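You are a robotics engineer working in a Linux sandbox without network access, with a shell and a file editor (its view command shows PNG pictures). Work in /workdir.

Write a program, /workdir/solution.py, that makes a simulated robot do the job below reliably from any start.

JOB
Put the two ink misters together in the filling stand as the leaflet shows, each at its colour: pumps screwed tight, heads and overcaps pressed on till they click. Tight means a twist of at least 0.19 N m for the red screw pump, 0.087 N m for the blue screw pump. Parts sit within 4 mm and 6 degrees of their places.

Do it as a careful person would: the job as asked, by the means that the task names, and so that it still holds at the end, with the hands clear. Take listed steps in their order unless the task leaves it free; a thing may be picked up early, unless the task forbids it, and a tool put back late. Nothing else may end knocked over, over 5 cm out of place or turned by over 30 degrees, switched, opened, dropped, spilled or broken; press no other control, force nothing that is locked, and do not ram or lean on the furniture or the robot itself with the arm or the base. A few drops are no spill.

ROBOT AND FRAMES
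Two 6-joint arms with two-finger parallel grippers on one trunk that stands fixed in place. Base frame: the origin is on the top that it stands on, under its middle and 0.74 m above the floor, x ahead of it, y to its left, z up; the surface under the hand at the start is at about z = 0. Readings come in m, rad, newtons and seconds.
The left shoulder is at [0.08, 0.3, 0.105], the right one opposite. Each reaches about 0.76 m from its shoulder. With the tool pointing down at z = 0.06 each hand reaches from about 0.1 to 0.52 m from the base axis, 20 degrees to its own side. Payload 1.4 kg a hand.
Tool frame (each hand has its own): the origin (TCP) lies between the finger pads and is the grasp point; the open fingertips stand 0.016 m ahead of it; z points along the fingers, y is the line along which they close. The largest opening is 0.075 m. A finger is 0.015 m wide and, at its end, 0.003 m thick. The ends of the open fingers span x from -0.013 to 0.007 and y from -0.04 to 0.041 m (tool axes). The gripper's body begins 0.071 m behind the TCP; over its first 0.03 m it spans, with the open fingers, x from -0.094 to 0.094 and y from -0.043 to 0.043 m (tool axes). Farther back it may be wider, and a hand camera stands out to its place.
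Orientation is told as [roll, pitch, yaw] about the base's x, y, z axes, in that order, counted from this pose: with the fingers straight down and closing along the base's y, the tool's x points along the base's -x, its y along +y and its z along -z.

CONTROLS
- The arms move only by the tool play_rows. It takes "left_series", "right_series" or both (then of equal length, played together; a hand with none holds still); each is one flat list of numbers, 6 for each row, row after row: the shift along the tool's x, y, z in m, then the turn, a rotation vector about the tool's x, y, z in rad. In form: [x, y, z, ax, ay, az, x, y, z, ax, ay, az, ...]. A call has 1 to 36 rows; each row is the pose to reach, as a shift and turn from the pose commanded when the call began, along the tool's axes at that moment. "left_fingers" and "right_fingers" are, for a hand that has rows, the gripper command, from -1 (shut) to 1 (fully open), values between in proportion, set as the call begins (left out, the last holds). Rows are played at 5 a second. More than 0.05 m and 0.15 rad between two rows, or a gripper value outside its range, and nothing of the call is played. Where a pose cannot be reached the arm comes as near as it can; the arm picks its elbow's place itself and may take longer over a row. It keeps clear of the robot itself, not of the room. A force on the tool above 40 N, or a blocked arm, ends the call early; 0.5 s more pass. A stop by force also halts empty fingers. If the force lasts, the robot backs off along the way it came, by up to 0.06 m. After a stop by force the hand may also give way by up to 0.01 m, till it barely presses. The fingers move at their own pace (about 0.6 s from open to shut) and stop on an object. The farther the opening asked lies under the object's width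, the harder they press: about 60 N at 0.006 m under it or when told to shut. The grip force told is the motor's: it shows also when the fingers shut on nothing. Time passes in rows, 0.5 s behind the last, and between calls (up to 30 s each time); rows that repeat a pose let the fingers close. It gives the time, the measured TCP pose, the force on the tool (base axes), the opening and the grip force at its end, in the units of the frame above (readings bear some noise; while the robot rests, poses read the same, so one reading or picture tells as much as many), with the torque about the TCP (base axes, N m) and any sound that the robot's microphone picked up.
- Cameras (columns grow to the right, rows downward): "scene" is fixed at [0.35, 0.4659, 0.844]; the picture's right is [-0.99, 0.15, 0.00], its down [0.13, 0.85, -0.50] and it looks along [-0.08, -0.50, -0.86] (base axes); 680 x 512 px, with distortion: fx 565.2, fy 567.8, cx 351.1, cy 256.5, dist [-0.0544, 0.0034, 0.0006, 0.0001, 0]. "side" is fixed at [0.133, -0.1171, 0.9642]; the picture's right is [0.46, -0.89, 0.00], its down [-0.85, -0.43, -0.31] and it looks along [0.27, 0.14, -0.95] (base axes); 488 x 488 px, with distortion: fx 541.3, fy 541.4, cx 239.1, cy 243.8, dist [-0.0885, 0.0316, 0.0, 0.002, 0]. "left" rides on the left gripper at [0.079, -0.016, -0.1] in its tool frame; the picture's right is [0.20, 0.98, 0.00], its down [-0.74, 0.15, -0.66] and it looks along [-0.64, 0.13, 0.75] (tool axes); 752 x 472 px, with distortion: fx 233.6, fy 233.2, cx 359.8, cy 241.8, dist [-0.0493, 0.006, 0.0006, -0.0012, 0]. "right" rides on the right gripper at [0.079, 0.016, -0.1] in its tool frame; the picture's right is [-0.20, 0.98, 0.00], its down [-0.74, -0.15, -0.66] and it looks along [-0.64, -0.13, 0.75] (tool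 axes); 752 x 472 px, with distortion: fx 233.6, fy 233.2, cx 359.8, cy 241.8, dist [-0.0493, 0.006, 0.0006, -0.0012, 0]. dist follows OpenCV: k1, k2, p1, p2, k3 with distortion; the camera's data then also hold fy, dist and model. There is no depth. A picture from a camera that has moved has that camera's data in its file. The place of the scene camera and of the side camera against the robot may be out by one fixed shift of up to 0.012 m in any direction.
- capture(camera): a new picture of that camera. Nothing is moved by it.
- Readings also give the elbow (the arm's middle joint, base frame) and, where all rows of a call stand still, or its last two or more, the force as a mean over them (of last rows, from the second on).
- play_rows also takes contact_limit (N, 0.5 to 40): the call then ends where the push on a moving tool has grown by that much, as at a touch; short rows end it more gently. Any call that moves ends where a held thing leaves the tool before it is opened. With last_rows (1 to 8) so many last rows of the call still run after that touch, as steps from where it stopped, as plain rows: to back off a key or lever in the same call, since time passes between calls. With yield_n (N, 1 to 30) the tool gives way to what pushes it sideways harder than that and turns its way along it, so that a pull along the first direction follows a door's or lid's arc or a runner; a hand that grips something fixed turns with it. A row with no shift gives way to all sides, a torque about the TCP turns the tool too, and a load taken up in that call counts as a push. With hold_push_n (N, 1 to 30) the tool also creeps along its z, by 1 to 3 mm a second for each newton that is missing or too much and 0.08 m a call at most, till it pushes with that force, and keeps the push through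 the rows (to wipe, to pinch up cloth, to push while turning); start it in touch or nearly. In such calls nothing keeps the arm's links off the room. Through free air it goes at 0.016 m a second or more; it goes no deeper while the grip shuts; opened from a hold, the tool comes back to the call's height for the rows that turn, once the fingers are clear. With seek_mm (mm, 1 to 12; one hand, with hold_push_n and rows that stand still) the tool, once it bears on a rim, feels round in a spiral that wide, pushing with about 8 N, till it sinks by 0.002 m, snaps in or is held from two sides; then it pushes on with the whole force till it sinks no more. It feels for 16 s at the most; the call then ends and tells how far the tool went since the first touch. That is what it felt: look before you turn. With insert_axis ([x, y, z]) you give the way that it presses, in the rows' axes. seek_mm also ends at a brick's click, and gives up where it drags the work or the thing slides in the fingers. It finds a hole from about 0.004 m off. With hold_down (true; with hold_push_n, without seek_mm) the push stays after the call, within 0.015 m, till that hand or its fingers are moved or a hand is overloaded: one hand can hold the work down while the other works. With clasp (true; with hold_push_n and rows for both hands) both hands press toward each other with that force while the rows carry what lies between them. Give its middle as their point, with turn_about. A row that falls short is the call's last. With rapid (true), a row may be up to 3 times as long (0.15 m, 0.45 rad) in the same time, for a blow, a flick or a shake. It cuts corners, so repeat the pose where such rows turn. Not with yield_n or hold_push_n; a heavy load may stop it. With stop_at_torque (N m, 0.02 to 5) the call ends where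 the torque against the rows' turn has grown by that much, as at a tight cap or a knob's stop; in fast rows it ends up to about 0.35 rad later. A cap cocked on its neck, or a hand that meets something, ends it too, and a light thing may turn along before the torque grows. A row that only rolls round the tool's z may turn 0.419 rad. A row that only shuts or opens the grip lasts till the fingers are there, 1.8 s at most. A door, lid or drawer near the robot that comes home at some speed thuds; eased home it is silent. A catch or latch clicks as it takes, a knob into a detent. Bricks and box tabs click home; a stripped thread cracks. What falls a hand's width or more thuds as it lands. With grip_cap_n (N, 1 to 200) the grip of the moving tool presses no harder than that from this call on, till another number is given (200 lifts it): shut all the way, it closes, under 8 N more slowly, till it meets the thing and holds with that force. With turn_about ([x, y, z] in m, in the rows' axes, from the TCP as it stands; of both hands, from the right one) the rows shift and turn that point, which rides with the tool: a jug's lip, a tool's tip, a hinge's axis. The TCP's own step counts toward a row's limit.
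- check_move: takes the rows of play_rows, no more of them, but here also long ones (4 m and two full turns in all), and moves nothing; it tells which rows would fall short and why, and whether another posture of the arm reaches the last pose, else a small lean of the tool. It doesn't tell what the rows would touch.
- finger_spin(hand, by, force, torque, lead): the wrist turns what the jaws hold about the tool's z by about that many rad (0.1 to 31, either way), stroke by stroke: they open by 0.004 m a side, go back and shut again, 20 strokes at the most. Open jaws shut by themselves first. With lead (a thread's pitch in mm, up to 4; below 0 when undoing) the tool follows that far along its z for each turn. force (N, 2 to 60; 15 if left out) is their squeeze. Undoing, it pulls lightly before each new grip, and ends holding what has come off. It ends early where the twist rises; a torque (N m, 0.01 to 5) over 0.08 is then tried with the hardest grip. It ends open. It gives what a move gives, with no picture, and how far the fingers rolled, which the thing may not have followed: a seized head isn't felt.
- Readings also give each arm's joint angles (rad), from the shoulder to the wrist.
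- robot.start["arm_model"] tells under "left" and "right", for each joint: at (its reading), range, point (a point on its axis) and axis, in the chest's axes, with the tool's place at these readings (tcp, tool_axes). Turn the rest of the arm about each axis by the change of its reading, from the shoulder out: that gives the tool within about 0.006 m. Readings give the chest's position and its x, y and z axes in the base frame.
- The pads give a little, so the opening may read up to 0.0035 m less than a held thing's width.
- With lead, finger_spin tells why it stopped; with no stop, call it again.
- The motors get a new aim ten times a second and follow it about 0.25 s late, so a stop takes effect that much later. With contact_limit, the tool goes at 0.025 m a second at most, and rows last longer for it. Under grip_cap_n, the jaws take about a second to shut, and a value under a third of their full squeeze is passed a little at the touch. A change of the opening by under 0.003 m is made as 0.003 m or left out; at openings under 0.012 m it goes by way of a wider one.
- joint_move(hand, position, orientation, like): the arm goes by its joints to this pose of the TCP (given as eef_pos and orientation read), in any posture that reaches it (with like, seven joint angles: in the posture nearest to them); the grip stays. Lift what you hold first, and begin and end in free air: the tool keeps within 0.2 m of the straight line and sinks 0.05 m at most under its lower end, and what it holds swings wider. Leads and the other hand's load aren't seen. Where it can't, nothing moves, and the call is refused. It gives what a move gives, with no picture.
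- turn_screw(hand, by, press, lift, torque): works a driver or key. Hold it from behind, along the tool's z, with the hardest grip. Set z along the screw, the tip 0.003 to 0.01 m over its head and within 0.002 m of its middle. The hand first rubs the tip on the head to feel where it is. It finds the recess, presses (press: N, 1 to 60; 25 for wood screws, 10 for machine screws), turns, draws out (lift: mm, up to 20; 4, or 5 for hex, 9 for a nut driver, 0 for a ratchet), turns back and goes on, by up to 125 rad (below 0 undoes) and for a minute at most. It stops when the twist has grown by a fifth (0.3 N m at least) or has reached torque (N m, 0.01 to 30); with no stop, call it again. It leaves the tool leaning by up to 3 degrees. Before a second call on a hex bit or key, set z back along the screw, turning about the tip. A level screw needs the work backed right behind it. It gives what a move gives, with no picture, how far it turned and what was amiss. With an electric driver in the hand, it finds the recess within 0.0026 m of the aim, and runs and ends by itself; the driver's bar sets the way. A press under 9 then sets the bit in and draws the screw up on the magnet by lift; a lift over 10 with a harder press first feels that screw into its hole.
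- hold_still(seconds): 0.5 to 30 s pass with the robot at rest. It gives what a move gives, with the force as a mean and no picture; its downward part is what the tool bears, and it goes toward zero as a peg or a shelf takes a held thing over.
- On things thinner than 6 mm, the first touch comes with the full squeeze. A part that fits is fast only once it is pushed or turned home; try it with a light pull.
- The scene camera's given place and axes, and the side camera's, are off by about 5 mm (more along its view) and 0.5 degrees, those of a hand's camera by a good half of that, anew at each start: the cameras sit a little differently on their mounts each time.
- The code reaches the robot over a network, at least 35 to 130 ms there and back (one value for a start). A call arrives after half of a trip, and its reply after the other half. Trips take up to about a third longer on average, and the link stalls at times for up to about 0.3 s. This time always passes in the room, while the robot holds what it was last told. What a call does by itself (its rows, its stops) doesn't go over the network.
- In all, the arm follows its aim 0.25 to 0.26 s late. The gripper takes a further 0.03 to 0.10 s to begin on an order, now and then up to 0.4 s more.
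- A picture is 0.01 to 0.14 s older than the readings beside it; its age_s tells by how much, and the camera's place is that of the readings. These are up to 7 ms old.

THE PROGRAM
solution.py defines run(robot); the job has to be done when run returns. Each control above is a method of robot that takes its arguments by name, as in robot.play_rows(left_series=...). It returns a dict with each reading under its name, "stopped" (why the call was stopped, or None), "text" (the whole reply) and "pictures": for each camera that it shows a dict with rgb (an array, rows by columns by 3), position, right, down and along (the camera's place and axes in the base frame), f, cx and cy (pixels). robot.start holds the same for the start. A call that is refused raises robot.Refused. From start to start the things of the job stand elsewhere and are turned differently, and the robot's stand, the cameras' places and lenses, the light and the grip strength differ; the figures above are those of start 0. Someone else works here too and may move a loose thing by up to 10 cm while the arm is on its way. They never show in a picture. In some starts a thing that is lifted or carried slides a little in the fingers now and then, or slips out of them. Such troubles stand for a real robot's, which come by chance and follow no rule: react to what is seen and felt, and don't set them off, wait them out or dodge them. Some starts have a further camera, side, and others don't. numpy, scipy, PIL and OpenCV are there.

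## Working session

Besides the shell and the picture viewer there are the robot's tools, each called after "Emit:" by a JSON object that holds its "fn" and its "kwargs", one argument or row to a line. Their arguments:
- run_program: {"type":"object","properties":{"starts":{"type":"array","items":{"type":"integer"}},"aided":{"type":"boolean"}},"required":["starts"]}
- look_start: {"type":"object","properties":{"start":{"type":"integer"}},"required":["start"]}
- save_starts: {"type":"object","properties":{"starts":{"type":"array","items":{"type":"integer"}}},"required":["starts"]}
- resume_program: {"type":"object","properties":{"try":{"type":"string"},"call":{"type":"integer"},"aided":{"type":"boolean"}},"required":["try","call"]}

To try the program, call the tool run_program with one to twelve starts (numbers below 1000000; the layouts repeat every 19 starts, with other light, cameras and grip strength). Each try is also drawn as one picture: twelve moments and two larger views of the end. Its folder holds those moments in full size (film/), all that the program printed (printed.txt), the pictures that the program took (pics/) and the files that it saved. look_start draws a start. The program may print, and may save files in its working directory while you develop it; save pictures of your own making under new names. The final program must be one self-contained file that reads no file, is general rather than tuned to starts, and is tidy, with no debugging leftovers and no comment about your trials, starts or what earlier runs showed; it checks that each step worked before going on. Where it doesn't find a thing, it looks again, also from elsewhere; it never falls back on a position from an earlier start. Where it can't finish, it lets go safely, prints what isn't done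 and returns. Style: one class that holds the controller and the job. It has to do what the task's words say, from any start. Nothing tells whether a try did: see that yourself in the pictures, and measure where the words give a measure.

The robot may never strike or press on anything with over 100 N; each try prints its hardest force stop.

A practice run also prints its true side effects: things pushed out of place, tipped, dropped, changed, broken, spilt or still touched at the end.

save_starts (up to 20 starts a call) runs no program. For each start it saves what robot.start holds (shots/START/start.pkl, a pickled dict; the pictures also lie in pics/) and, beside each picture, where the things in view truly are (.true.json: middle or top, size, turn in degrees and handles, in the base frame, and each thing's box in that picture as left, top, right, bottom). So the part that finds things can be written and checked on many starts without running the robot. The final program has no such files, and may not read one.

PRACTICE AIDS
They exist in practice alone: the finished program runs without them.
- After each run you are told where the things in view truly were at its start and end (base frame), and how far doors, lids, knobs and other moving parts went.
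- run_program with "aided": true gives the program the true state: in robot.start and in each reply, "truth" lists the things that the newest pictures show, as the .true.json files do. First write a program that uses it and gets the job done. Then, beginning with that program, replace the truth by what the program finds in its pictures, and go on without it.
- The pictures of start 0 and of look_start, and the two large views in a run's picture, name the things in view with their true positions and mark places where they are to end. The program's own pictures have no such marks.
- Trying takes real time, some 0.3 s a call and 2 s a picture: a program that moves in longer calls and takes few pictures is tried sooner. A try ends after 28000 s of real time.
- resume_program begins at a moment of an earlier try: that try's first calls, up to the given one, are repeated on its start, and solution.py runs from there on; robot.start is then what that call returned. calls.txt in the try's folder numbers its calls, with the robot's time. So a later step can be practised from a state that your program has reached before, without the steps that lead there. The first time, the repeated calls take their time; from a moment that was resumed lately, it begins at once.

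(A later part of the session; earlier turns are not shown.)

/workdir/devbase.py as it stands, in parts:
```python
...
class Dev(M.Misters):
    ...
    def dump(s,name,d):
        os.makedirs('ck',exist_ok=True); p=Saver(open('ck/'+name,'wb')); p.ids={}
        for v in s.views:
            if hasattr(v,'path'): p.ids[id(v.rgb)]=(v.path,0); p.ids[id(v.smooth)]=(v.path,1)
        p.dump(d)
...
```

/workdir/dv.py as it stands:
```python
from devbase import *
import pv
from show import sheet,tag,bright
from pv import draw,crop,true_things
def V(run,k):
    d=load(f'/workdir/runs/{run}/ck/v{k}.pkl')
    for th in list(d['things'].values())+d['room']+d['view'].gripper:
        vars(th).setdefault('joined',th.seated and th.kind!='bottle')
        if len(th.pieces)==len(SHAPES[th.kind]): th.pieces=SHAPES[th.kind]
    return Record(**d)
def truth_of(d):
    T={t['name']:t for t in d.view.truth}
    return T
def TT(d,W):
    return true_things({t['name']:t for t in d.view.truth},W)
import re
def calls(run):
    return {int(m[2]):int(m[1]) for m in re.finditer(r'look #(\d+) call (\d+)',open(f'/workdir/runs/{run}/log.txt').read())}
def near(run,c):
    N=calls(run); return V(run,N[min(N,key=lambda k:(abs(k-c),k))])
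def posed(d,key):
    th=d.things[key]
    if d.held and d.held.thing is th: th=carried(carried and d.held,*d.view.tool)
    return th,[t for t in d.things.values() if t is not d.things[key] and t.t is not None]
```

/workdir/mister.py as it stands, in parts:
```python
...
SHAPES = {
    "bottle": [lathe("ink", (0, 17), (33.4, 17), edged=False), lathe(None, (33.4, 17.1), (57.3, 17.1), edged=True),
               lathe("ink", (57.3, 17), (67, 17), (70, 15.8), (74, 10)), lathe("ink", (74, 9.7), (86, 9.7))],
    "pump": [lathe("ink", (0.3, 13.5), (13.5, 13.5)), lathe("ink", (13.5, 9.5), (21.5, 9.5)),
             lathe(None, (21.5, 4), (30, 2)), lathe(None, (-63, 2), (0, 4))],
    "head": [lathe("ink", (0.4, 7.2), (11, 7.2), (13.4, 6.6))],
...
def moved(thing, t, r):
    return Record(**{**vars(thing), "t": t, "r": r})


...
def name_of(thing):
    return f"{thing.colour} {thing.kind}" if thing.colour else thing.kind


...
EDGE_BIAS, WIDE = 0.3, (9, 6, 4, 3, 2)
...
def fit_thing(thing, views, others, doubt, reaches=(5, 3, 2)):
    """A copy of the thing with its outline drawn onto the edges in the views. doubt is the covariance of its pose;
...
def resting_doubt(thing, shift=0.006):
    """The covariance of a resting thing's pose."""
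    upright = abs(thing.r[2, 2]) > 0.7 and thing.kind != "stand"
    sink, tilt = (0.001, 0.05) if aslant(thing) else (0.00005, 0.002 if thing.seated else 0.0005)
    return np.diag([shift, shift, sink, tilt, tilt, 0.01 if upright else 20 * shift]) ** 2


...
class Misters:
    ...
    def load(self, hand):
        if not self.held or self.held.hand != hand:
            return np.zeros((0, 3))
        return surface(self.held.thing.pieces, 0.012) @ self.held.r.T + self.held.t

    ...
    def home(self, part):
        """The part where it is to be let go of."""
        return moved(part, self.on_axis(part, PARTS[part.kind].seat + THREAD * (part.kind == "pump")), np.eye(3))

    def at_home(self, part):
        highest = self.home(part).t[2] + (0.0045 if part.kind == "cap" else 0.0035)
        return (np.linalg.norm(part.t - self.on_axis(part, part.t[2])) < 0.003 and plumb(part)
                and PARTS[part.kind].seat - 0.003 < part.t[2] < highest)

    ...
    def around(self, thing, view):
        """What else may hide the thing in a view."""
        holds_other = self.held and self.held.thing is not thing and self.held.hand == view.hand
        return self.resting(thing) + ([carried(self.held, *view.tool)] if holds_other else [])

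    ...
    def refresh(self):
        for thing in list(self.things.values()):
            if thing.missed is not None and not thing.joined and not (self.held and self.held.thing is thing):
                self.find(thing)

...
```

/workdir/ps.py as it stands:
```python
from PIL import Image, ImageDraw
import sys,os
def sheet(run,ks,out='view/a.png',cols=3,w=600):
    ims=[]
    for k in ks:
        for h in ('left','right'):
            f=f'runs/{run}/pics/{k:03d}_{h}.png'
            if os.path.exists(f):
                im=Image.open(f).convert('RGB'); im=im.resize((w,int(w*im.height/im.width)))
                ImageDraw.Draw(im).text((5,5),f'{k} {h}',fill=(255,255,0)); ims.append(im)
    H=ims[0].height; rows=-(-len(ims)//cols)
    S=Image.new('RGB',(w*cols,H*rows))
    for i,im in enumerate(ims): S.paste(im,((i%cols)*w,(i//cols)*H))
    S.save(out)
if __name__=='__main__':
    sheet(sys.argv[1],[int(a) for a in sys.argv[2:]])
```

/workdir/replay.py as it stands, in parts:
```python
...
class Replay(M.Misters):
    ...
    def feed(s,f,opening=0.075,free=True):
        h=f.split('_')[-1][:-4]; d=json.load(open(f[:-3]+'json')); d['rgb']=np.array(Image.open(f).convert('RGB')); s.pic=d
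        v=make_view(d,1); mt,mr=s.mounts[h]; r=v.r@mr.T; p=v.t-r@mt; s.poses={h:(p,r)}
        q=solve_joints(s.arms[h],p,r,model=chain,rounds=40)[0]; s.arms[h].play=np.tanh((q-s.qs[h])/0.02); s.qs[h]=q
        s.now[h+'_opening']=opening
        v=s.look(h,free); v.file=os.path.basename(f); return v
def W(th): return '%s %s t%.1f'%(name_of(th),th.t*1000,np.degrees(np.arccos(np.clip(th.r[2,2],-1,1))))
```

View /workdir/view/a.png

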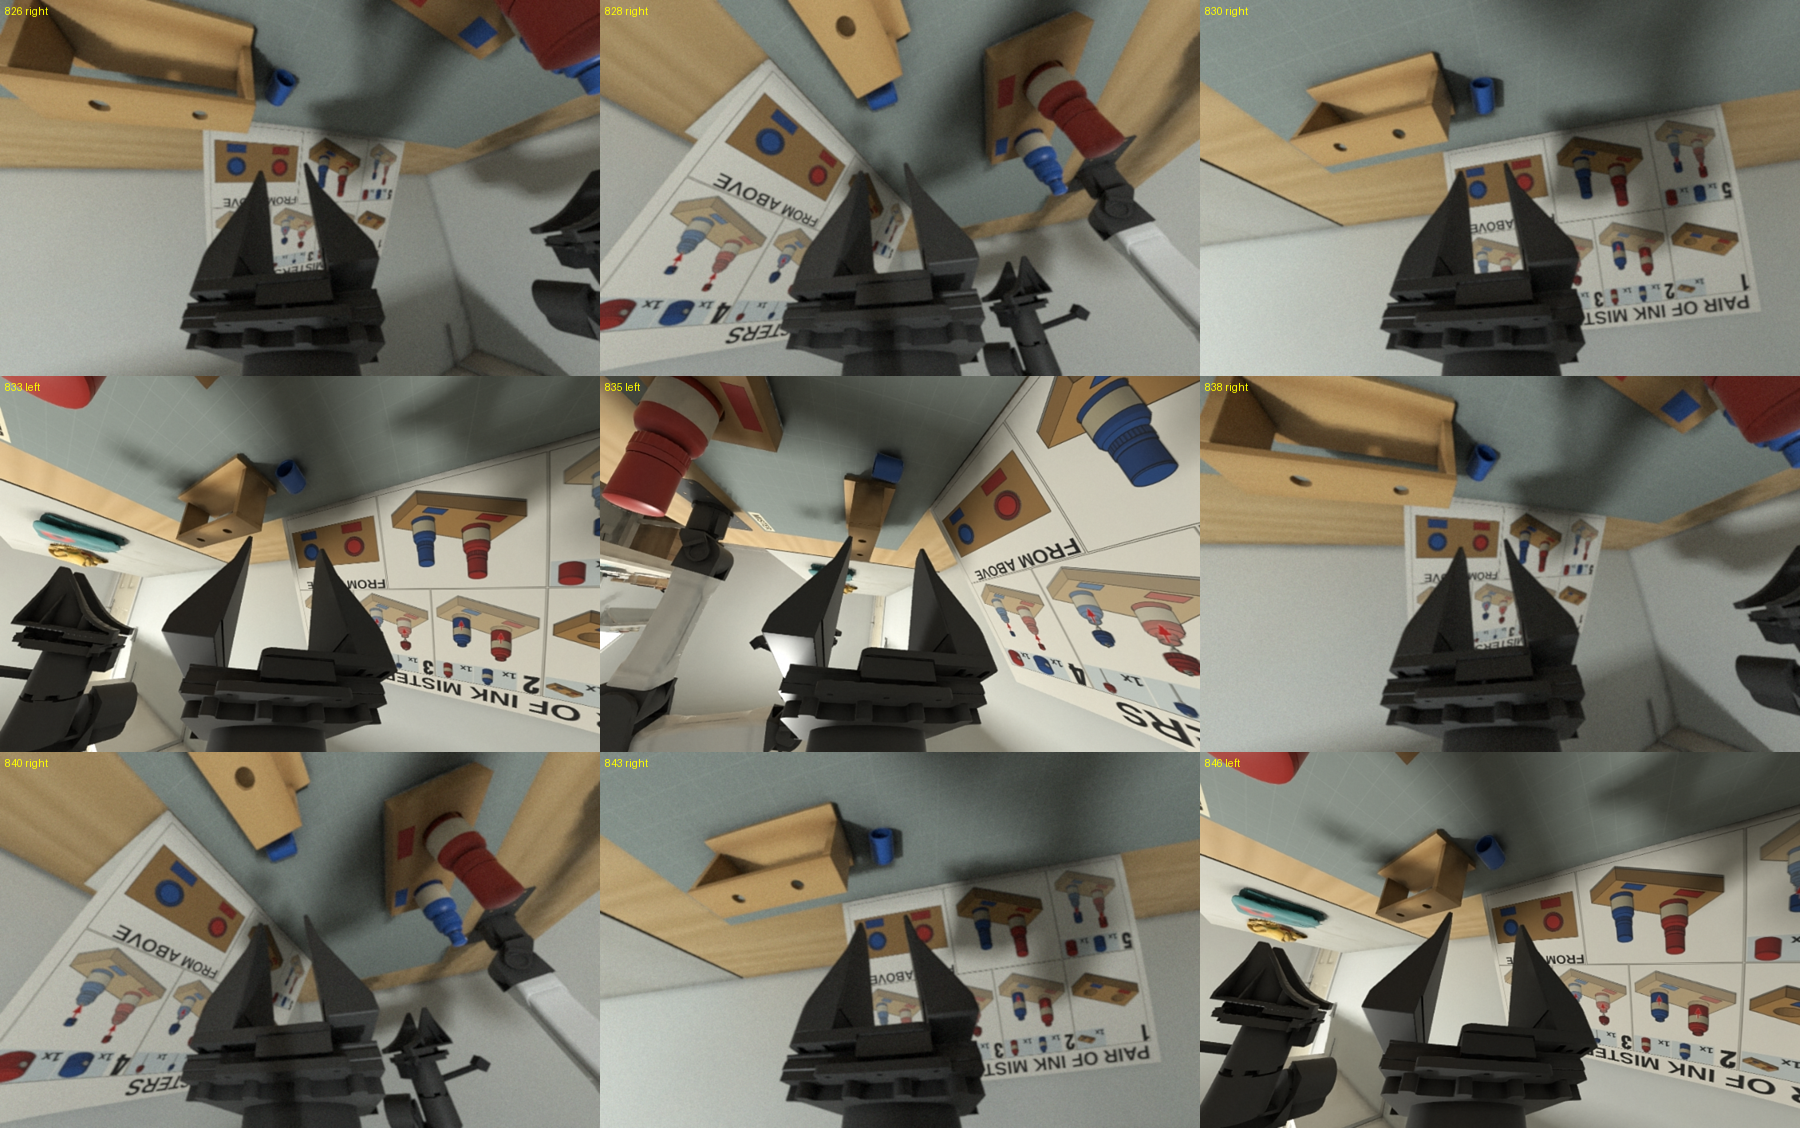

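```bash
cd /workdir && cat > /tmp/x.py <<'E'
from replay import *
s=Replay('087_start71',71)
vars(s).update(pickle.load(open('/tmp/r71b.pkl','rb')))
for th in s.things.values(): th.pieces=SHAPES[th.kind]
T=s.things
T[('cap','blue')].missed=None
F={os.path.basename(f)[:3]:f for f in s.files}
queue=[F[k] for k in sorted(F) if int(k)>190]
def nxt():
    f=queue.pop(0); return s.feed(f,0.046 if 'right' in f else 0.05)
def look_at(point,way=None):
    v=nxt(); print('   look_at',point*1000,v.file,v.slack,[name_of(t) for t in T.values() if t.missed],flush=True); return v
def sweep():
    vs=[nxt() for _ in range(16)]; print('   sweep',vs[0].file,vs[-1].file,[name_of(t) for t in T.values() if t.missed],flush=True)
s.look_at=look_at; s.sweep=sweep
oc=s.candidate
def cand(th):
    f=oc(th); print(' cand',name_of(th),f and (W(f),round(f.support,2),f.sightings),flush=True); return f
s.candidate=cand
s.current=T[('pump','red')]
for i in range(6):
    if int(os.path.basename(queue[0])[:3])>447: break
    try:
        s.refresh(); print('refreshed',queue[0]); 
        rack=T[('rack',None)]; print(W(rack),np.degrees(np.arctan2(rack.r[1,0],rack.r[0,0]))); break
    except RuntimeError as e: print('ERR',e)
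for th in T.values(): print(W(th),th.seated,th.missed)
del s.robot; del s.pic; del s.look_at, s.sweep, s.candidate
pickle.dump(vars(s),open('/tmp/r71c.pkl','wb'))
E
time sh py /tmp/x.py
```

```text
 cand red bottle ('red bottle [220.86 -55.54  38.  ] t0.0', np.float64(0.53), 1)
   look_at [237.95 -34.59  75.67] 192_right.png 2.0 ['red bottle']
 cand red bottle ('red bottle [235.89 -39.76  21.05] t13.3', np.float64(0.59), 2)
   look_at [224.95 -49.54  83.  ] 196_left.png 0.5 ['red bottle', 'red pump']
 cand red bottle ('red bottle [222.66 -44.38  11.54] t4.0', np.float64(0.24), 3)
   look_at [237.95 -34.59  75.67] 198_left.png 0.5 ['red bottle', 'red pump']
 cand red bottle ('red bottle [257.1  -45.42  11.43] t19.1', np.float64(0.17), 4)
   sweep 200_left.png 233_right.png ['red bottle', 'red pump']
 cand red bottle ('red bottle [239.55 -34.05  24.19] t19.7', np.float64(0.7), 8)
 cand red pump ('red pump [219.64 -52.15  92.79] t0.2', np.float64(0.5), 4)
   look_at [237.95 -34.59 107.2 ] 236_right.png 0.5 ['red pump']
 cand red pump ('red pump [219.79 -52.82  93.51] t0.2', np.float64(0.4), 5)
   look_at [237.95 -34.59 107.2 ] 238_right.png 0.5 ['red pump']
 cand red pump ('red pump [220.09 -53.62  94.67] t0.3', np.float64(0.25), 5)
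   look_at [237.95 -34.59 107.2 ] 241_left.png 0.5 ['red pump']
 cand red pump ('red pump [217.96 -59.95 102.  ] t16.1', np.float64(0.6), 8)
   sweep 244_left.png 276_right.png ['red pump']
 cand red pump ('red pump [216.16 -53.3  110.75] t42.3', np.float64(0.2), 8)
   look_at [237.95 -34.59 107.2 ] 279_right.png 0.5 ['red pump']
 cand red pump ('red pump [219.62 -51.33  95.81] t0.2', np.float64(0.17), 5)
   look_at [237.95 -34.59 107.2 ] 282_left.png 0.5 ['red pump']
 cand red pump ('red pump [216.35 -59.91 103.12] t17.3', np.float64(0.37), 8)
   look_at [237.95 -34.59 107.2 ] 284_left.png 0.5 ['red pump']
 cand red pump ('red pump [217.41 -62.49 101.  ] t20.3', np.float64(0.45), 8)
   sweep 286_left.png 319_right.png ['red pump']
 cand red pump ('red pump [217.77 -63.63 101.04] t18.4', np.float64(0.61), 8)
   look_at [215.42 -60.59 112.62] 321_right.png 0.5 ['red pump']
 cand red pump ('red pump [222.92 -49.16 106.19] t0.0', np.float64(0.09), 5)
   look_at [237.95 -34.59 107.2 ] 324_left.png 0.5 ['red pump']
 cand red pump ('red pump [219.   -52.06  95.34] t0.2', np.float64(0.29), 4)
   look_at [237.95 -34.59 107.2 ] 327_left.png 0.5 ['red pump']
 cand red pump ('red pump [217.42 -57.56 102.05] t16.0', np.float64(0.56), 8)
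   sweep 329_left.png 361_right.png ['red pump']
ERR the red pump isn't found
 cand red pump ('red pump [230.98 -25.31  55.12] t117.0', np.float64(0.51), 8)
   look_at [237.95 -34.59 107.2 ] 363_right.png 0.5 ['red pump']
 cand red pump ('red pump [222.49 -52.11 120.68] t0.1', np.float64(0.05), 6)
   look_at [237.95 -34.59 107.2 ] 367_left.png 0.5 ['red pump']
 cand red pump ('red pump [214.48 -55.29 112.22] t46.5', np.float64(0.16), 8)
   look_at [237.95 -34.59 107.2 ] 369_left.png 0.5 ['red pump']
 cand red pump ('red pump [217.19 -59.96 102.28] t18.5', np.float64(0.45), 8)
   sweep 371_left.png 403_right.png ['red pump']
 cand red pump ('red pump [219.83 -52.46  93.8 ] t0.3', np.float64(0.32), 4)
   look_at [237.95 -34.59 107.2 ] 405_right.png 0.5 ['red pump']
 cand red pump ('red pump [222.87 -52.48  99.05] t0.1', np.float64(0.1), 4)
   look_at [237.95 -34.59 107.2 ] 409_left.png 0.5 ['red pump']
 cand red pump ('red pump [216.81 -62.14 101.34] t21.6', np.float64(0.44), 8)
   look_at [237.95 -34.59 107.2 ] 411_left.png 0.5 ['red pump']
 cand red pump ('red pump [217.26 -62.06 100.27] t18.0', np.float64(0.47), 8)
   sweep 413_left.png 445_right.png ['red pump']
 cand red pump ('red pump [219.31 -52.47  93.34] t0.2', np.float64(0.55), 4)
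   look_at [219.27 -52.48 105.54] 447_right.png 0.5 ['red pump']
 cand red pump ('red pump [218.04 -58.84 101.47] t18.5', np.float64(0.67), 8)
refreshed /workdir/runs/087_start71/pics/450_right.png
rack [ 380.4  -199.72    8.  ] t0.0 90.23834654667706
stand [246.99  10.29   7.99] t0.0 False None
red bottle [239.55 -34.05  24.19] t19.7 False None
blue bottle [240.71  55.36  12.  ] t0.0 True None
red pump [218.04 -58.84 101.47] t18.5 False None
blue pump [ 380.26 -166.72   82.01] t0.0 False None
red head [ 249.17 -137.63    8.  ] t0.0 False None
blue head [314.4  196.78   8.  ] t0.0 False None
red cap [293.71 256.4   21.  ] t90.0 False None
blue cap [411.74 -87.11  21.01] t90.0 False None
rack [ 380.4  -199.72    8.  ] t0.0 False None
real	1m4.652s
user	1m2.406s
sys	0m0.965s
```

```bash
cd /workdir && python3 ps.py 087_start71 450 459 462 470 476 479 526 529 533 535 537 539
```

```text
(no output)
```

View /workdir/view/a.png

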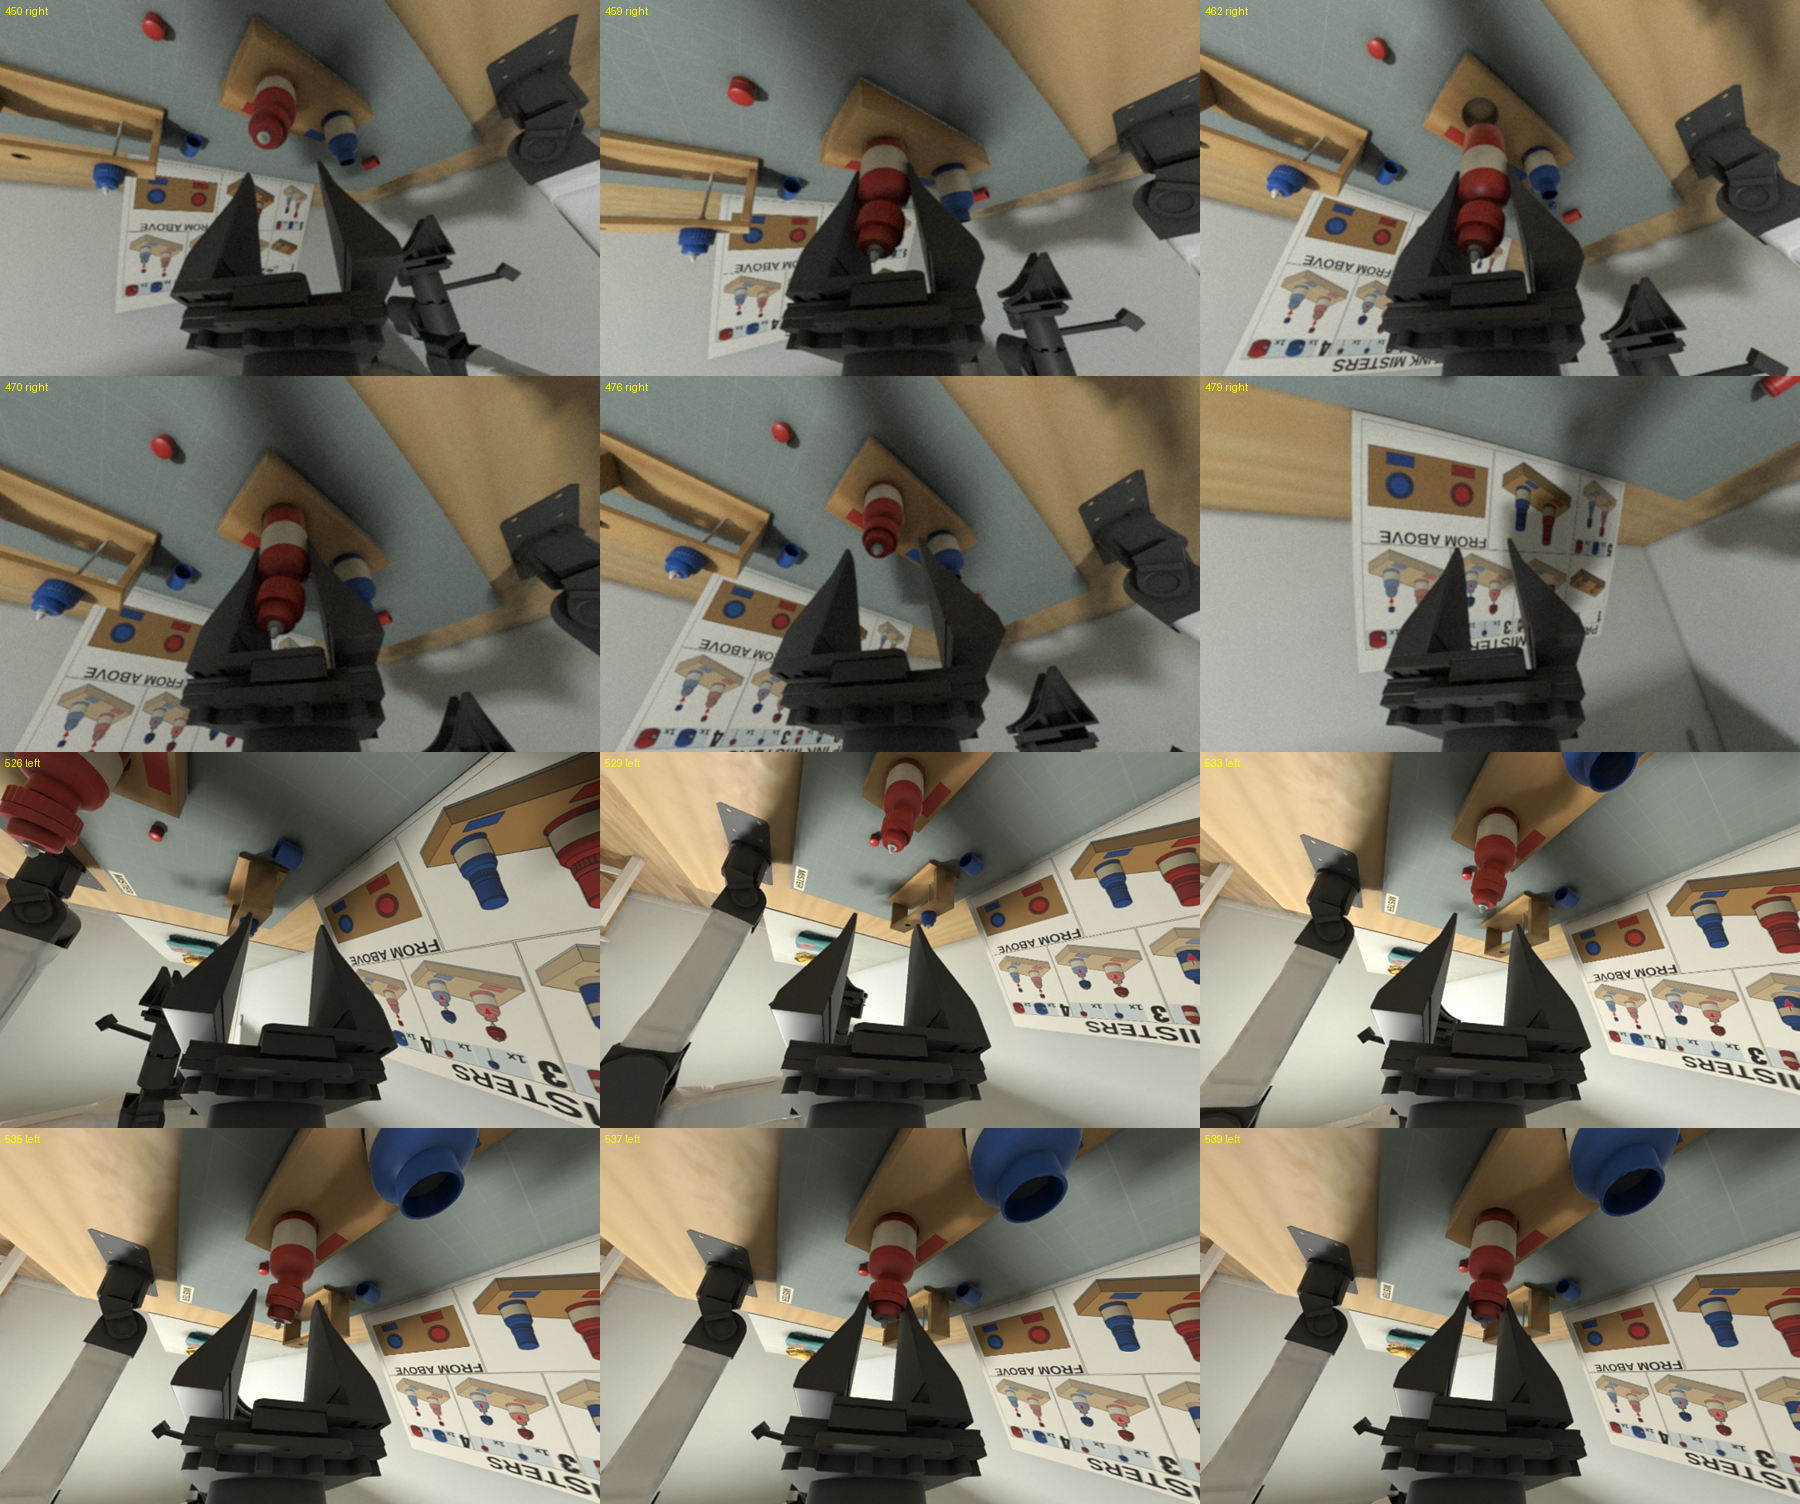

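```bash
cd /workdir && cat > /tmp/x.py <<'E'
from replay import *
s=Replay('087_start71',71)
vars(s).update(pickle.load(open('/tmp/r71c.pkl','rb')))
for th in s.things.values(): th.pieces=SHAPES[th.kind]
T=s.things
F={os.path.basename(f)[:3]:f for f in s.files}
queue=[F[k] for k in sorted(F) if int(k)>=450]
def miss(): return [name_of(t) for t in T.values() if t.missed]
def nxt(op=None,free=True):
    f=queue.pop(0); return s.feed(f,op or (0.05 if 'right' in f else 0.05),free)
rb=T[('bottle','red')]
for op,free in ((0.05,1),(0.05,1),(0.05,1),(0.034,0),(0.034,0),(0.034,0),(0.034,0),(0.05,1)):
    if op<0.04: rb.t=None
    if os.path.basename(queue[0]).startswith('476'): rb.t=s.home(moved(rb,np.zeros(3),np.eye(3))).t; rb.r=np.eye(3)
    v=nxt(op,bool(free)); print(v.file,v.slack,miss())
fit = fit_thing(s.home(rb), [v], s.around(rb, v), resting_doubt(rb,0.002), WIDE); print(W(fit),fit.support,s.at_home(fit))
rb.seated=True; s.current=rb
def look_at(point,way=None):
    v=nxt(); print('   look_at',point*1000,v.file,v.slack,np.round(v.tool[0]*1000),miss(),flush=True); return v
def sweep():
    vs=[nxt() for _ in range(16)]; print('   sweep',vs[0].file,vs[-1].file,miss(),flush=True)
s.look_at=look_at; s.sweep=sweep
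oc=s.candidate
def cand(th):
    f=oc(th); print(' cand',name_of(th),f and (W(f),round(f.support,2),f.sightings),flush=True); return f
s.candidate=cand
for i in range(2):
    try:
        s.refresh(); print('refreshed',queue[0]); 
        rack=T[('rack',None)]; print(W(rack),np.degrees(np.arctan2(rack.r[1,0],rack.r[0,0])))
    except RuntimeError as e: print('ERR',e)
for th in T.values(): print(W(th),th.seated,th.missed)
for f in queue[:12]:
    d=json.load(open(f[:-3]+'json')); print(os.path.basename(f),np.round(np.array(d['position'])*1000),np.round(d['along'],2))
E
time sh py /tmp/x.py; for k in 479 481 484; do python3 -c "
import json,glob
f=glob.glob('/workdir/runs/087_start71/pics/${k}_*.json')[0]; d=json.load(open(f)); print(f[-14:],d['position'],d['along'])"; done
```

```text
450_right.png 0.5 []
455_right.png 0.5 []
457_right.png 0.5 []
459_right.png 0.5 []
462_right.png 0.5 ['red pump']
467_right.png 0.5 ['red pump']
470_right.png 0.5 ['red pump']
476_right.png 0.5 ['red pump']
red bottle [236.3  -33.66  12.  ] t0.0 0.5154697226585534 True
 cand red pump ('red pump [463.51 -53.18  82.  ] t0.0', np.float64(0.64), 3)
refreshed /workdir/runs/087_start71/pics/479_right.png
rack [ 421.89 -109.95    8.  ] t0.0 -126.24963885276995
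refreshed /workdir/runs/087_start71/pics/479_right.png
rack [ 421.89 -109.95    8.  ] t0.0 -126.24963885276995
stand [246.99  10.29   7.99] t0.0 False None
red bottle [237.51 -34.42  12.  ] t0.0 True None
blue bottle [240.71  55.36  12.  ] t0.0 True None
red pump [463.51 -53.18  82.  ] t0.0 False None
blue pump [ 380.26 -166.72   82.01] t0.0 False None
red head [ 249.17 -137.63    8.  ] t0.0 False None
blue head [314.4  196.78   8.  ] t0.0 False None
red cap [293.71 256.4   21.  ] t90.0 False None
blue cap [411.74 -87.11  21.01] t90.0 False None
rack [ 421.89 -109.95    8.  ] t0.0 False None
479_right.png [338. -98. 238.] [ 0.86  0.38 -0.34]
481_right.png [ 408. -163.  200.] [ 0.36  0.9  -0.25]
484_left.png [345.  41. 194.] [ 0.78 -0.58 -0.26]
486_left.png [400.  75. 196.] [ 0.41 -0.88 -0.24]
488_left.png [198. 298. 259.] [ 0.7   0.08 -0.71]
490_left.png [211. 224. 267.] [ 0.42  0.56 -0.71]
492_left.png [130. 282. 261.] [ 0.72 -0.18 -0.67]
495_left.png [130. 154. 262.] [ 0.67  0.07 -0.74]
497_left.png [212. 229. 252.] [ 0.59 -0.57 -0.58]
499_left.png [305. 282. 254.] [ 0.47 -0.54 -0.7 ]
501_left.png [258. 336. 243.] [ 0.77 -0.33 -0.55]
503_left.png [175. 362. 259.] [ 0.7  -0.11 -0.71]
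479_right.json [0.3375, -0.0975, 0.2381] [0.8614, 0.3786, -0.3386]
481_right.json [0.4085, -0.1634, 0.2001] [0.3643, 0.8983, -0.2454]
/484_left.json [0.3452, 0.0406, 0.1942] [0.7755, -0.5774, -0.2555]
real	0m1.704s
user	0m1.980s
sys	0m0.108s
```

```bash
cd /workdir && cat /tmp/probe.py; sed -n 150,160p runs/087_start71/calls.txt; cat > /tmp/probe2.py <<'E'
def run(robot):
    s=robot.start
    print({k:s[k] for k in s if k.startswith('right') or k=='time_s'})
    for h in ('right',):
        r=robot.capture(camera=h)
    for t in r.get('truth',[]):
        if 'red' in t['name']: print(t['name'],t['centre'],t['tilt'])
    robot.capture(camera='left')
E
cp /tmp/probe2.py solution.py
```

```text
def run(robot):
    r = robot.capture(camera="right")
    print({k: r[k] for k in ("right_eef_pos", "right_orientation", "right_opening")} if "right_eef_pos" in r else "")
    for t in r.get("truth") or []:
        if t["name"].startswith("blue") and ("pump" in t["name"] or "bottle" in t["name"]) or "stand" in t["name"]:
            print({k: v for k, v in t.items() if k != "box"})
150 304.9 s play_rows
151 311.1 s play_rows
152 311.1 s capture
153 314.0 s play_rows
154 315.4 s play_rows
155 316.9 s play_rows
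156 317.0 s capture
157 318.6 s play_rows
158 322.0 s play_rows
159 322.0 s capture
160 325.2 s play_rows
```

Emit:
{"fn": "resume_program", "kwargs": {
  "try": "087_start71",
  "call": 157,
  "aided": true
}}

```text
start 71: the program ran to its end; ended at 319 s after 2 calls; force stops 0; side effects: none; picture: runs/090_start71/film.png
truly, at the start (base frame, m): filling stand middle [0.242, 0.02, 0.023], turned 88.0 degrees; red spray bottle middle [0.243, 0.262, 0.051], turned 116.0 degrees; blue spray bottle middle [0.423, 0.203, 0.051], turned 156.0 degrees; red screw pump middle [0.375, -0.223, 0.066], turned -90.0 degrees; red spray head middle [0.244, -0.128, 0.015], turned 93.0 degrees; red overcap middle [0.304, 0.265, 0.021], turned -5.0 degrees; blue screw pump middle [0.375, -0.157, 0.066], turned -90.0 degrees; blue spray head middle [0.309, 0.207, 0.015], turned -62.0 degrees; blue overcap middle [0.392, -0.076, 0.021], turned -6.0 degrees; pump rack middle [0.375, -0.19, 0.045], turned -90.0 degrees; mister project board middle [0.305, 0.05, 0.004], turned -90.0 degrees; mister leaflet middle [0.575, 0.05, 0.133], turned -90.0 degrees
truly, at the end (base frame, m): filling stand middle [0.242, 0.02, 0.023], turned 88.0 degrees; red spray bottle middle [0.225, -0.034, 0.064], turned 27.0 degrees; blue spray bottle middle [0.234, 0.066, 0.055], turned 126.0 degrees; red screw pump middle [0.218, -0.039, 0.089], turned -57.0 degrees; red spray head middle [0.244, -0.128, 0.015], turned 93.0 degrees; red overcap middle [0.304, 0.265, 0.021], turned -5.0 degrees; blue screw pump middle [0.375, -0.157, 0.066], turned -90.0 degrees; blue spray head middle [0.309, 0.207, 0.015], turned -62.0 degrees; blue overcap middle [0.392, -0.076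, 0.021], turned -6.0 degrees; mister project board middle [0.305, 0.05, 0.004], turned -90.0 degrees; pump rack middle [0.375, -0.19, 0.045], turned -90.0 degrees; mister leaflet middle [0.575, 0.05, 0.133], turned -90.0 degrees
{'time_s': 318.6, 'right_eef_pos': [0.2353, -0.023, 0.1192], 'right_orientation': [-0.003, -0.335, 1.079], 'right_force': [0.6, 0.3, -1.3], 'right_mean force': [0.34, 0.32, -0.08], 'right_moment': [0.01, 0.0, 0.0], 'right_opening': 0.0427, 'right_grip_force': 0.1, 'right_joint angles': [1.005, 0.07, 0.0, 1.773, 0.965, 1.55, -0.07], 'right_elbow': [0.081, -0.2679, 0.3679], "right joints allow a turn about the tool's z of": [2.269, -2.094]}
red spray bottle [0.225, -0.034, 0.064] 22
red screw pump [0.218, -0.039, 0.089] 35
red spray head [0.244, -0.128, 0.015] 0
red overcap [0.304, 0.265, 0.021] 90
```

```bash
cd /workdir && cp cand_v87.py solution.py; md5sum solution.py; ls runs | tail -3
```

```text
4ef6d3c9e7efec2d050fd445d971f847  solution.py
087_start75
088_start71
090_start71
```

```bash
cd /workdir && cp /tmp/probe2.py solution.py
```

```text
(no output)
```

Emit:
{"fn": "resume_program", "kwargs": {
  "try": "087_start71",
  "call": 156,
  "aided": true
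}}

```text
start 71: the program ran to its end; ended at 317 s after 2 calls; force stops 0; side effects: mister red pump is still touched; picture: runs/091_start71/film.png
truly, at the start (base frame, m): filling stand middle [0.242, 0.02, 0.023], turned 88.0 degrees; red spray bottle middle [0.243, 0.262, 0.051], turned 116.0 degrees; blue spray bottle middle [0.423, 0.203, 0.051], turned 156.0 degrees; red screw pump middle [0.375, -0.223, 0.066], turned -90.0 degrees; red spray head middle [0.244, -0.128, 0.015], turned 93.0 degrees; red overcap middle [0.304, 0.265, 0.021], turned -5.0 degrees; blue screw pump middle [0.375, -0.157, 0.066], turned -90.0 degrees; blue spray head middle [0.309, 0.207, 0.015], turned -62.0 degrees; blue overcap middle [0.392, -0.076, 0.021], turned -6.0 degrees; pump rack middle [0.375, -0.19, 0.045], turned -90.0 degrees; mister project board middle [0.305, 0.05, 0.004], turned -90.0 degrees; mister leaflet middle [0.575, 0.05, 0.133], turned -90.0 degrees
truly, at the end (base frame, m): filling stand middle [0.242, 0.02, 0.023], turned 88.0 degrees; red spray bottle middle [0.232, -0.024, 0.055], turned 22.0 degrees; blue spray bottle middle [0.234, 0.066, 0.055], turned 126.0 degrees; red screw pump middle [0.234, -0.022, 0.081], turned -44.0 degrees; red spray head middle [0.244, -0.128, 0.015], turned 93.0 degrees; red overcap middle [0.304, 0.265, 0.021], turned -5.0 degrees; blue screw pump middle [0.375, -0.157, 0.066], turned -90.0 degrees; blue spray head middle [0.309, 0.207, 0.015], turned -62.0 degrees; blue overcap middle [0.392, -0.076, 0.021], turned -6.0 degrees; mister project board middle [0.305, 0.05, 0.004], turned -90.0 degrees; pump rack middle [0.375, -0.19, 0.045], turned -90.0 degrees; mister leaflet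 middle [0.575, 0.05, 0.133], turned -90.0 degrees
{'time_s': 317.0, 'right_eef_pos': [0.2354, -0.0232, 0.119], 'right_orientation': [-0.003, -0.335, 1.078], 'right_force': [0.9, 0.4, 2.2], 'right_moment': [0.01, -0.02, 0.0], 'right_opening': 0.0258, 'right_grip_force': 14.6, 'right_joint angles': [1.005, 0.07, 0.0, 1.773, 0.965, 1.55, -0.07], 'right_elbow': [0.081, -0.2679, 0.3679]}
red spray bottle [0.232, -0.024, 0.055] 1
red screw pump [0.234, -0.022, 0.081] 7
red spray head [0.244, -0.128, 0.015] 0
red overcap [0.304, 0.265, 0.021] 90
```

Emit:
{"fn": "resume_program", "kwargs": {
  "try": "087_start71",
  "call": 155,
  "aided": true
}}

```text
start 71: the program ran to its end; ended at 317 s after 2 calls; force stops 0; side effects: mister red pump is still touched; picture: runs/092_start71/film.png
truly, at the start (base frame, m): filling stand middle [0.242, 0.02, 0.023], turned 88.0 degrees; red spray bottle middle [0.243, 0.262, 0.051], turned 116.0 degrees; blue spray bottle middle [0.423, 0.203, 0.051], turned 156.0 degrees; red screw pump middle [0.375, -0.223, 0.066], turned -90.0 degrees; red spray head middle [0.244, -0.128, 0.015], turned 93.0 degrees; red overcap middle [0.304, 0.265, 0.021], turned -5.0 degrees; blue screw pump middle [0.375, -0.157, 0.066], turned -90.0 degrees; blue spray head middle [0.309, 0.207, 0.015], turned -62.0 degrees; blue overcap middle [0.392, -0.076, 0.021], turned -6.0 degrees; pump rack middle [0.375, -0.19, 0.045], turned -90.0 degrees; mister project board middle [0.305, 0.05, 0.004], turned -90.0 degrees; mister leaflet middle [0.575, 0.05, 0.133], turned -90.0 degrees
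truly, at the end (base frame, m): filling stand middle [0.242, 0.02, 0.023], turned 88.0 degrees; red spray bottle middle [0.232, -0.024, 0.055], turned 22.0 degrees; blue spray bottle middle [0.234, 0.066, 0.055], turned 126.0 degrees; red screw pump middle [0.234, -0.022, 0.081], turned -44.0 degrees; red spray head middle [0.244, -0.128, 0.015], turned 93.0 degrees; red overcap middle [0.304, 0.265, 0.021], turned -5.0 degrees; blue screw pump middle [0.375, -0.157, 0.066], turned -90.0 degrees; blue spray head middle [0.309, 0.207, 0.015], turned -62.0 degrees; blue overcap middle [0.392, -0.076, 0.021], turned -6.0 degrees; mister project board middle [0.305, 0.05, 0.004], turned -90.0 degrees; pump rack middle [0.375, -0.19, 0.045], turned -90.0 degrees; mister leaflet middle [0.575, 0.05, 0.133], turned -90.0 degrees
{'time_s': 316.9, 'right_eef_pos': [0.2352, -0.0232, 0.1192], 'right_orientation': [-0.004, -0.335, 1.079], 'right_force': [0.5, 0.1, 1.5], 'right_moment': [0.01, -0.02, -0.04], 'right_opening': 0.0258, 'right_grip_force': 14.8, 'right_joint angles': [1.005, 0.07, 0.0, 1.773, 0.965, 1.55, -0.07], 'right_elbow': [0.0811, -0.2679, 0.3681], "right joints allow a turn about the tool's z of": [2.269, -2.094]}
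red spray bottle [0.233, -0.023, 0.055] 1
red screw pump [0.234, -0.022, 0.081] 7
red spray head [0.244, -0.128, 0.015] 0
red overcap [0.304, 0.265, 0.021] 90
```

Emit:
{"fn": "resume_program", "kwargs": {
  "try": "087_start71",
  "call": 153,
  "aided": true
}}

```text
start 71: the program ran to its end; ended at 314 s after 2 calls; force stops 0; side effects: mister red pump is still touched; picture: runs/093_start71/film.png
truly, at the start (base frame, m): filling stand middle [0.242, 0.02, 0.023], turned 88.0 degrees; red spray bottle middle [0.243, 0.262, 0.051], turned 116.0 degrees; blue spray bottle middle [0.423, 0.203, 0.051], turned 156.0 degrees; red screw pump middle [0.375, -0.223, 0.066], turned -90.0 degrees; red spray head middle [0.244, -0.128, 0.015], turned 93.0 degrees; red overcap middle [0.304, 0.265, 0.021], turned -5.0 degrees; blue screw pump middle [0.375, -0.157, 0.066], turned -90.0 degrees; blue spray head middle [0.309, 0.207, 0.015], turned -62.0 degrees; blue overcap middle [0.392, -0.076, 0.021], turned -6.0 degrees; pump rack middle [0.375, -0.19, 0.045], turned -90.0 degrees; mister project board middle [0.305, 0.05, 0.004], turned -90.0 degrees; mister leaflet middle [0.575, 0.05, 0.133], turned -90.0 degrees
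truly, at the end (base frame, m): filling stand middle [0.242, 0.02, 0.023], turned 88.0 degrees; red spray bottle middle [0.233, -0.024, 0.055], turned 22.0 degrees; blue spray bottle middle [0.234, 0.066, 0.055], turned 126.0 degrees; red screw pump middle [0.231, -0.024, 0.082], turned -42.0 degrees; red spray head middle [0.244, -0.128, 0.015], turned 93.0 degrees; red overcap middle [0.304, 0.265, 0.021], turned -5.0 degrees; blue screw pump middle [0.375, -0.157, 0.066], turned -90.0 degrees; blue spray head middle [0.309, 0.207, 0.015], turned -62.0 degrees; blue overcap middle [0.392, -0.076, 0.021], turned -6.0 degrees; mister project board middle [0.305, 0.05, 0.004], turned -90.0 degrees; pump rack middle [0.375, -0.19, 0.045], turned -90.0 degrees; mister leaflet middle [0.575, 0.05, 0.133], turned -90.0 degrees
{'time_s': 314.0, 'right_eef_pos': [0.2353, -0.023, 0.1198], 'right_orientation': [-0.004, -0.335, 1.079], 'right_force': [-0.5, -1.7, 2.7], 'right_moment': [0.01, -0.01, -0.04], 'right_opening': 0.0259, 'right_grip_force': 15.8, 'right_joint angles': [1.005, 0.07, 0.0, 1.77, 0.967, 1.55, -0.07], 'right_elbow': [0.0811, -0.2679, 0.3681], "right joints allow a turn about the tool's z of": [2.269, -2.094]}
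red spray bottle [0.233, -0.024, 0.055] 0
red screw pump [0.231, -0.024, 0.082] 0
red spray head [0.244, -0.128, 0.015] 0
red overcap [0.304, 0.265, 0.021] 90
```

```bash
cd /workdir && cp cand_v87.py solution.py; md5sum solution.py; ls runs | tail -4; ls runs/090_start71/pics runs/091_start71/pics | tail -30
```

```text
4ef6d3c9e7efec2d050fd445d971f847  solution.py
090_start71
091_start71
092_start71
093_start71
runs/090_start71/pics:
190_right.json
190_right.png
191_left.json
191_left.png

runs/091_start71/pics:
188_right.json
188_right.png
189_right.json
189_right.png
190_left.json
190_left.png
```

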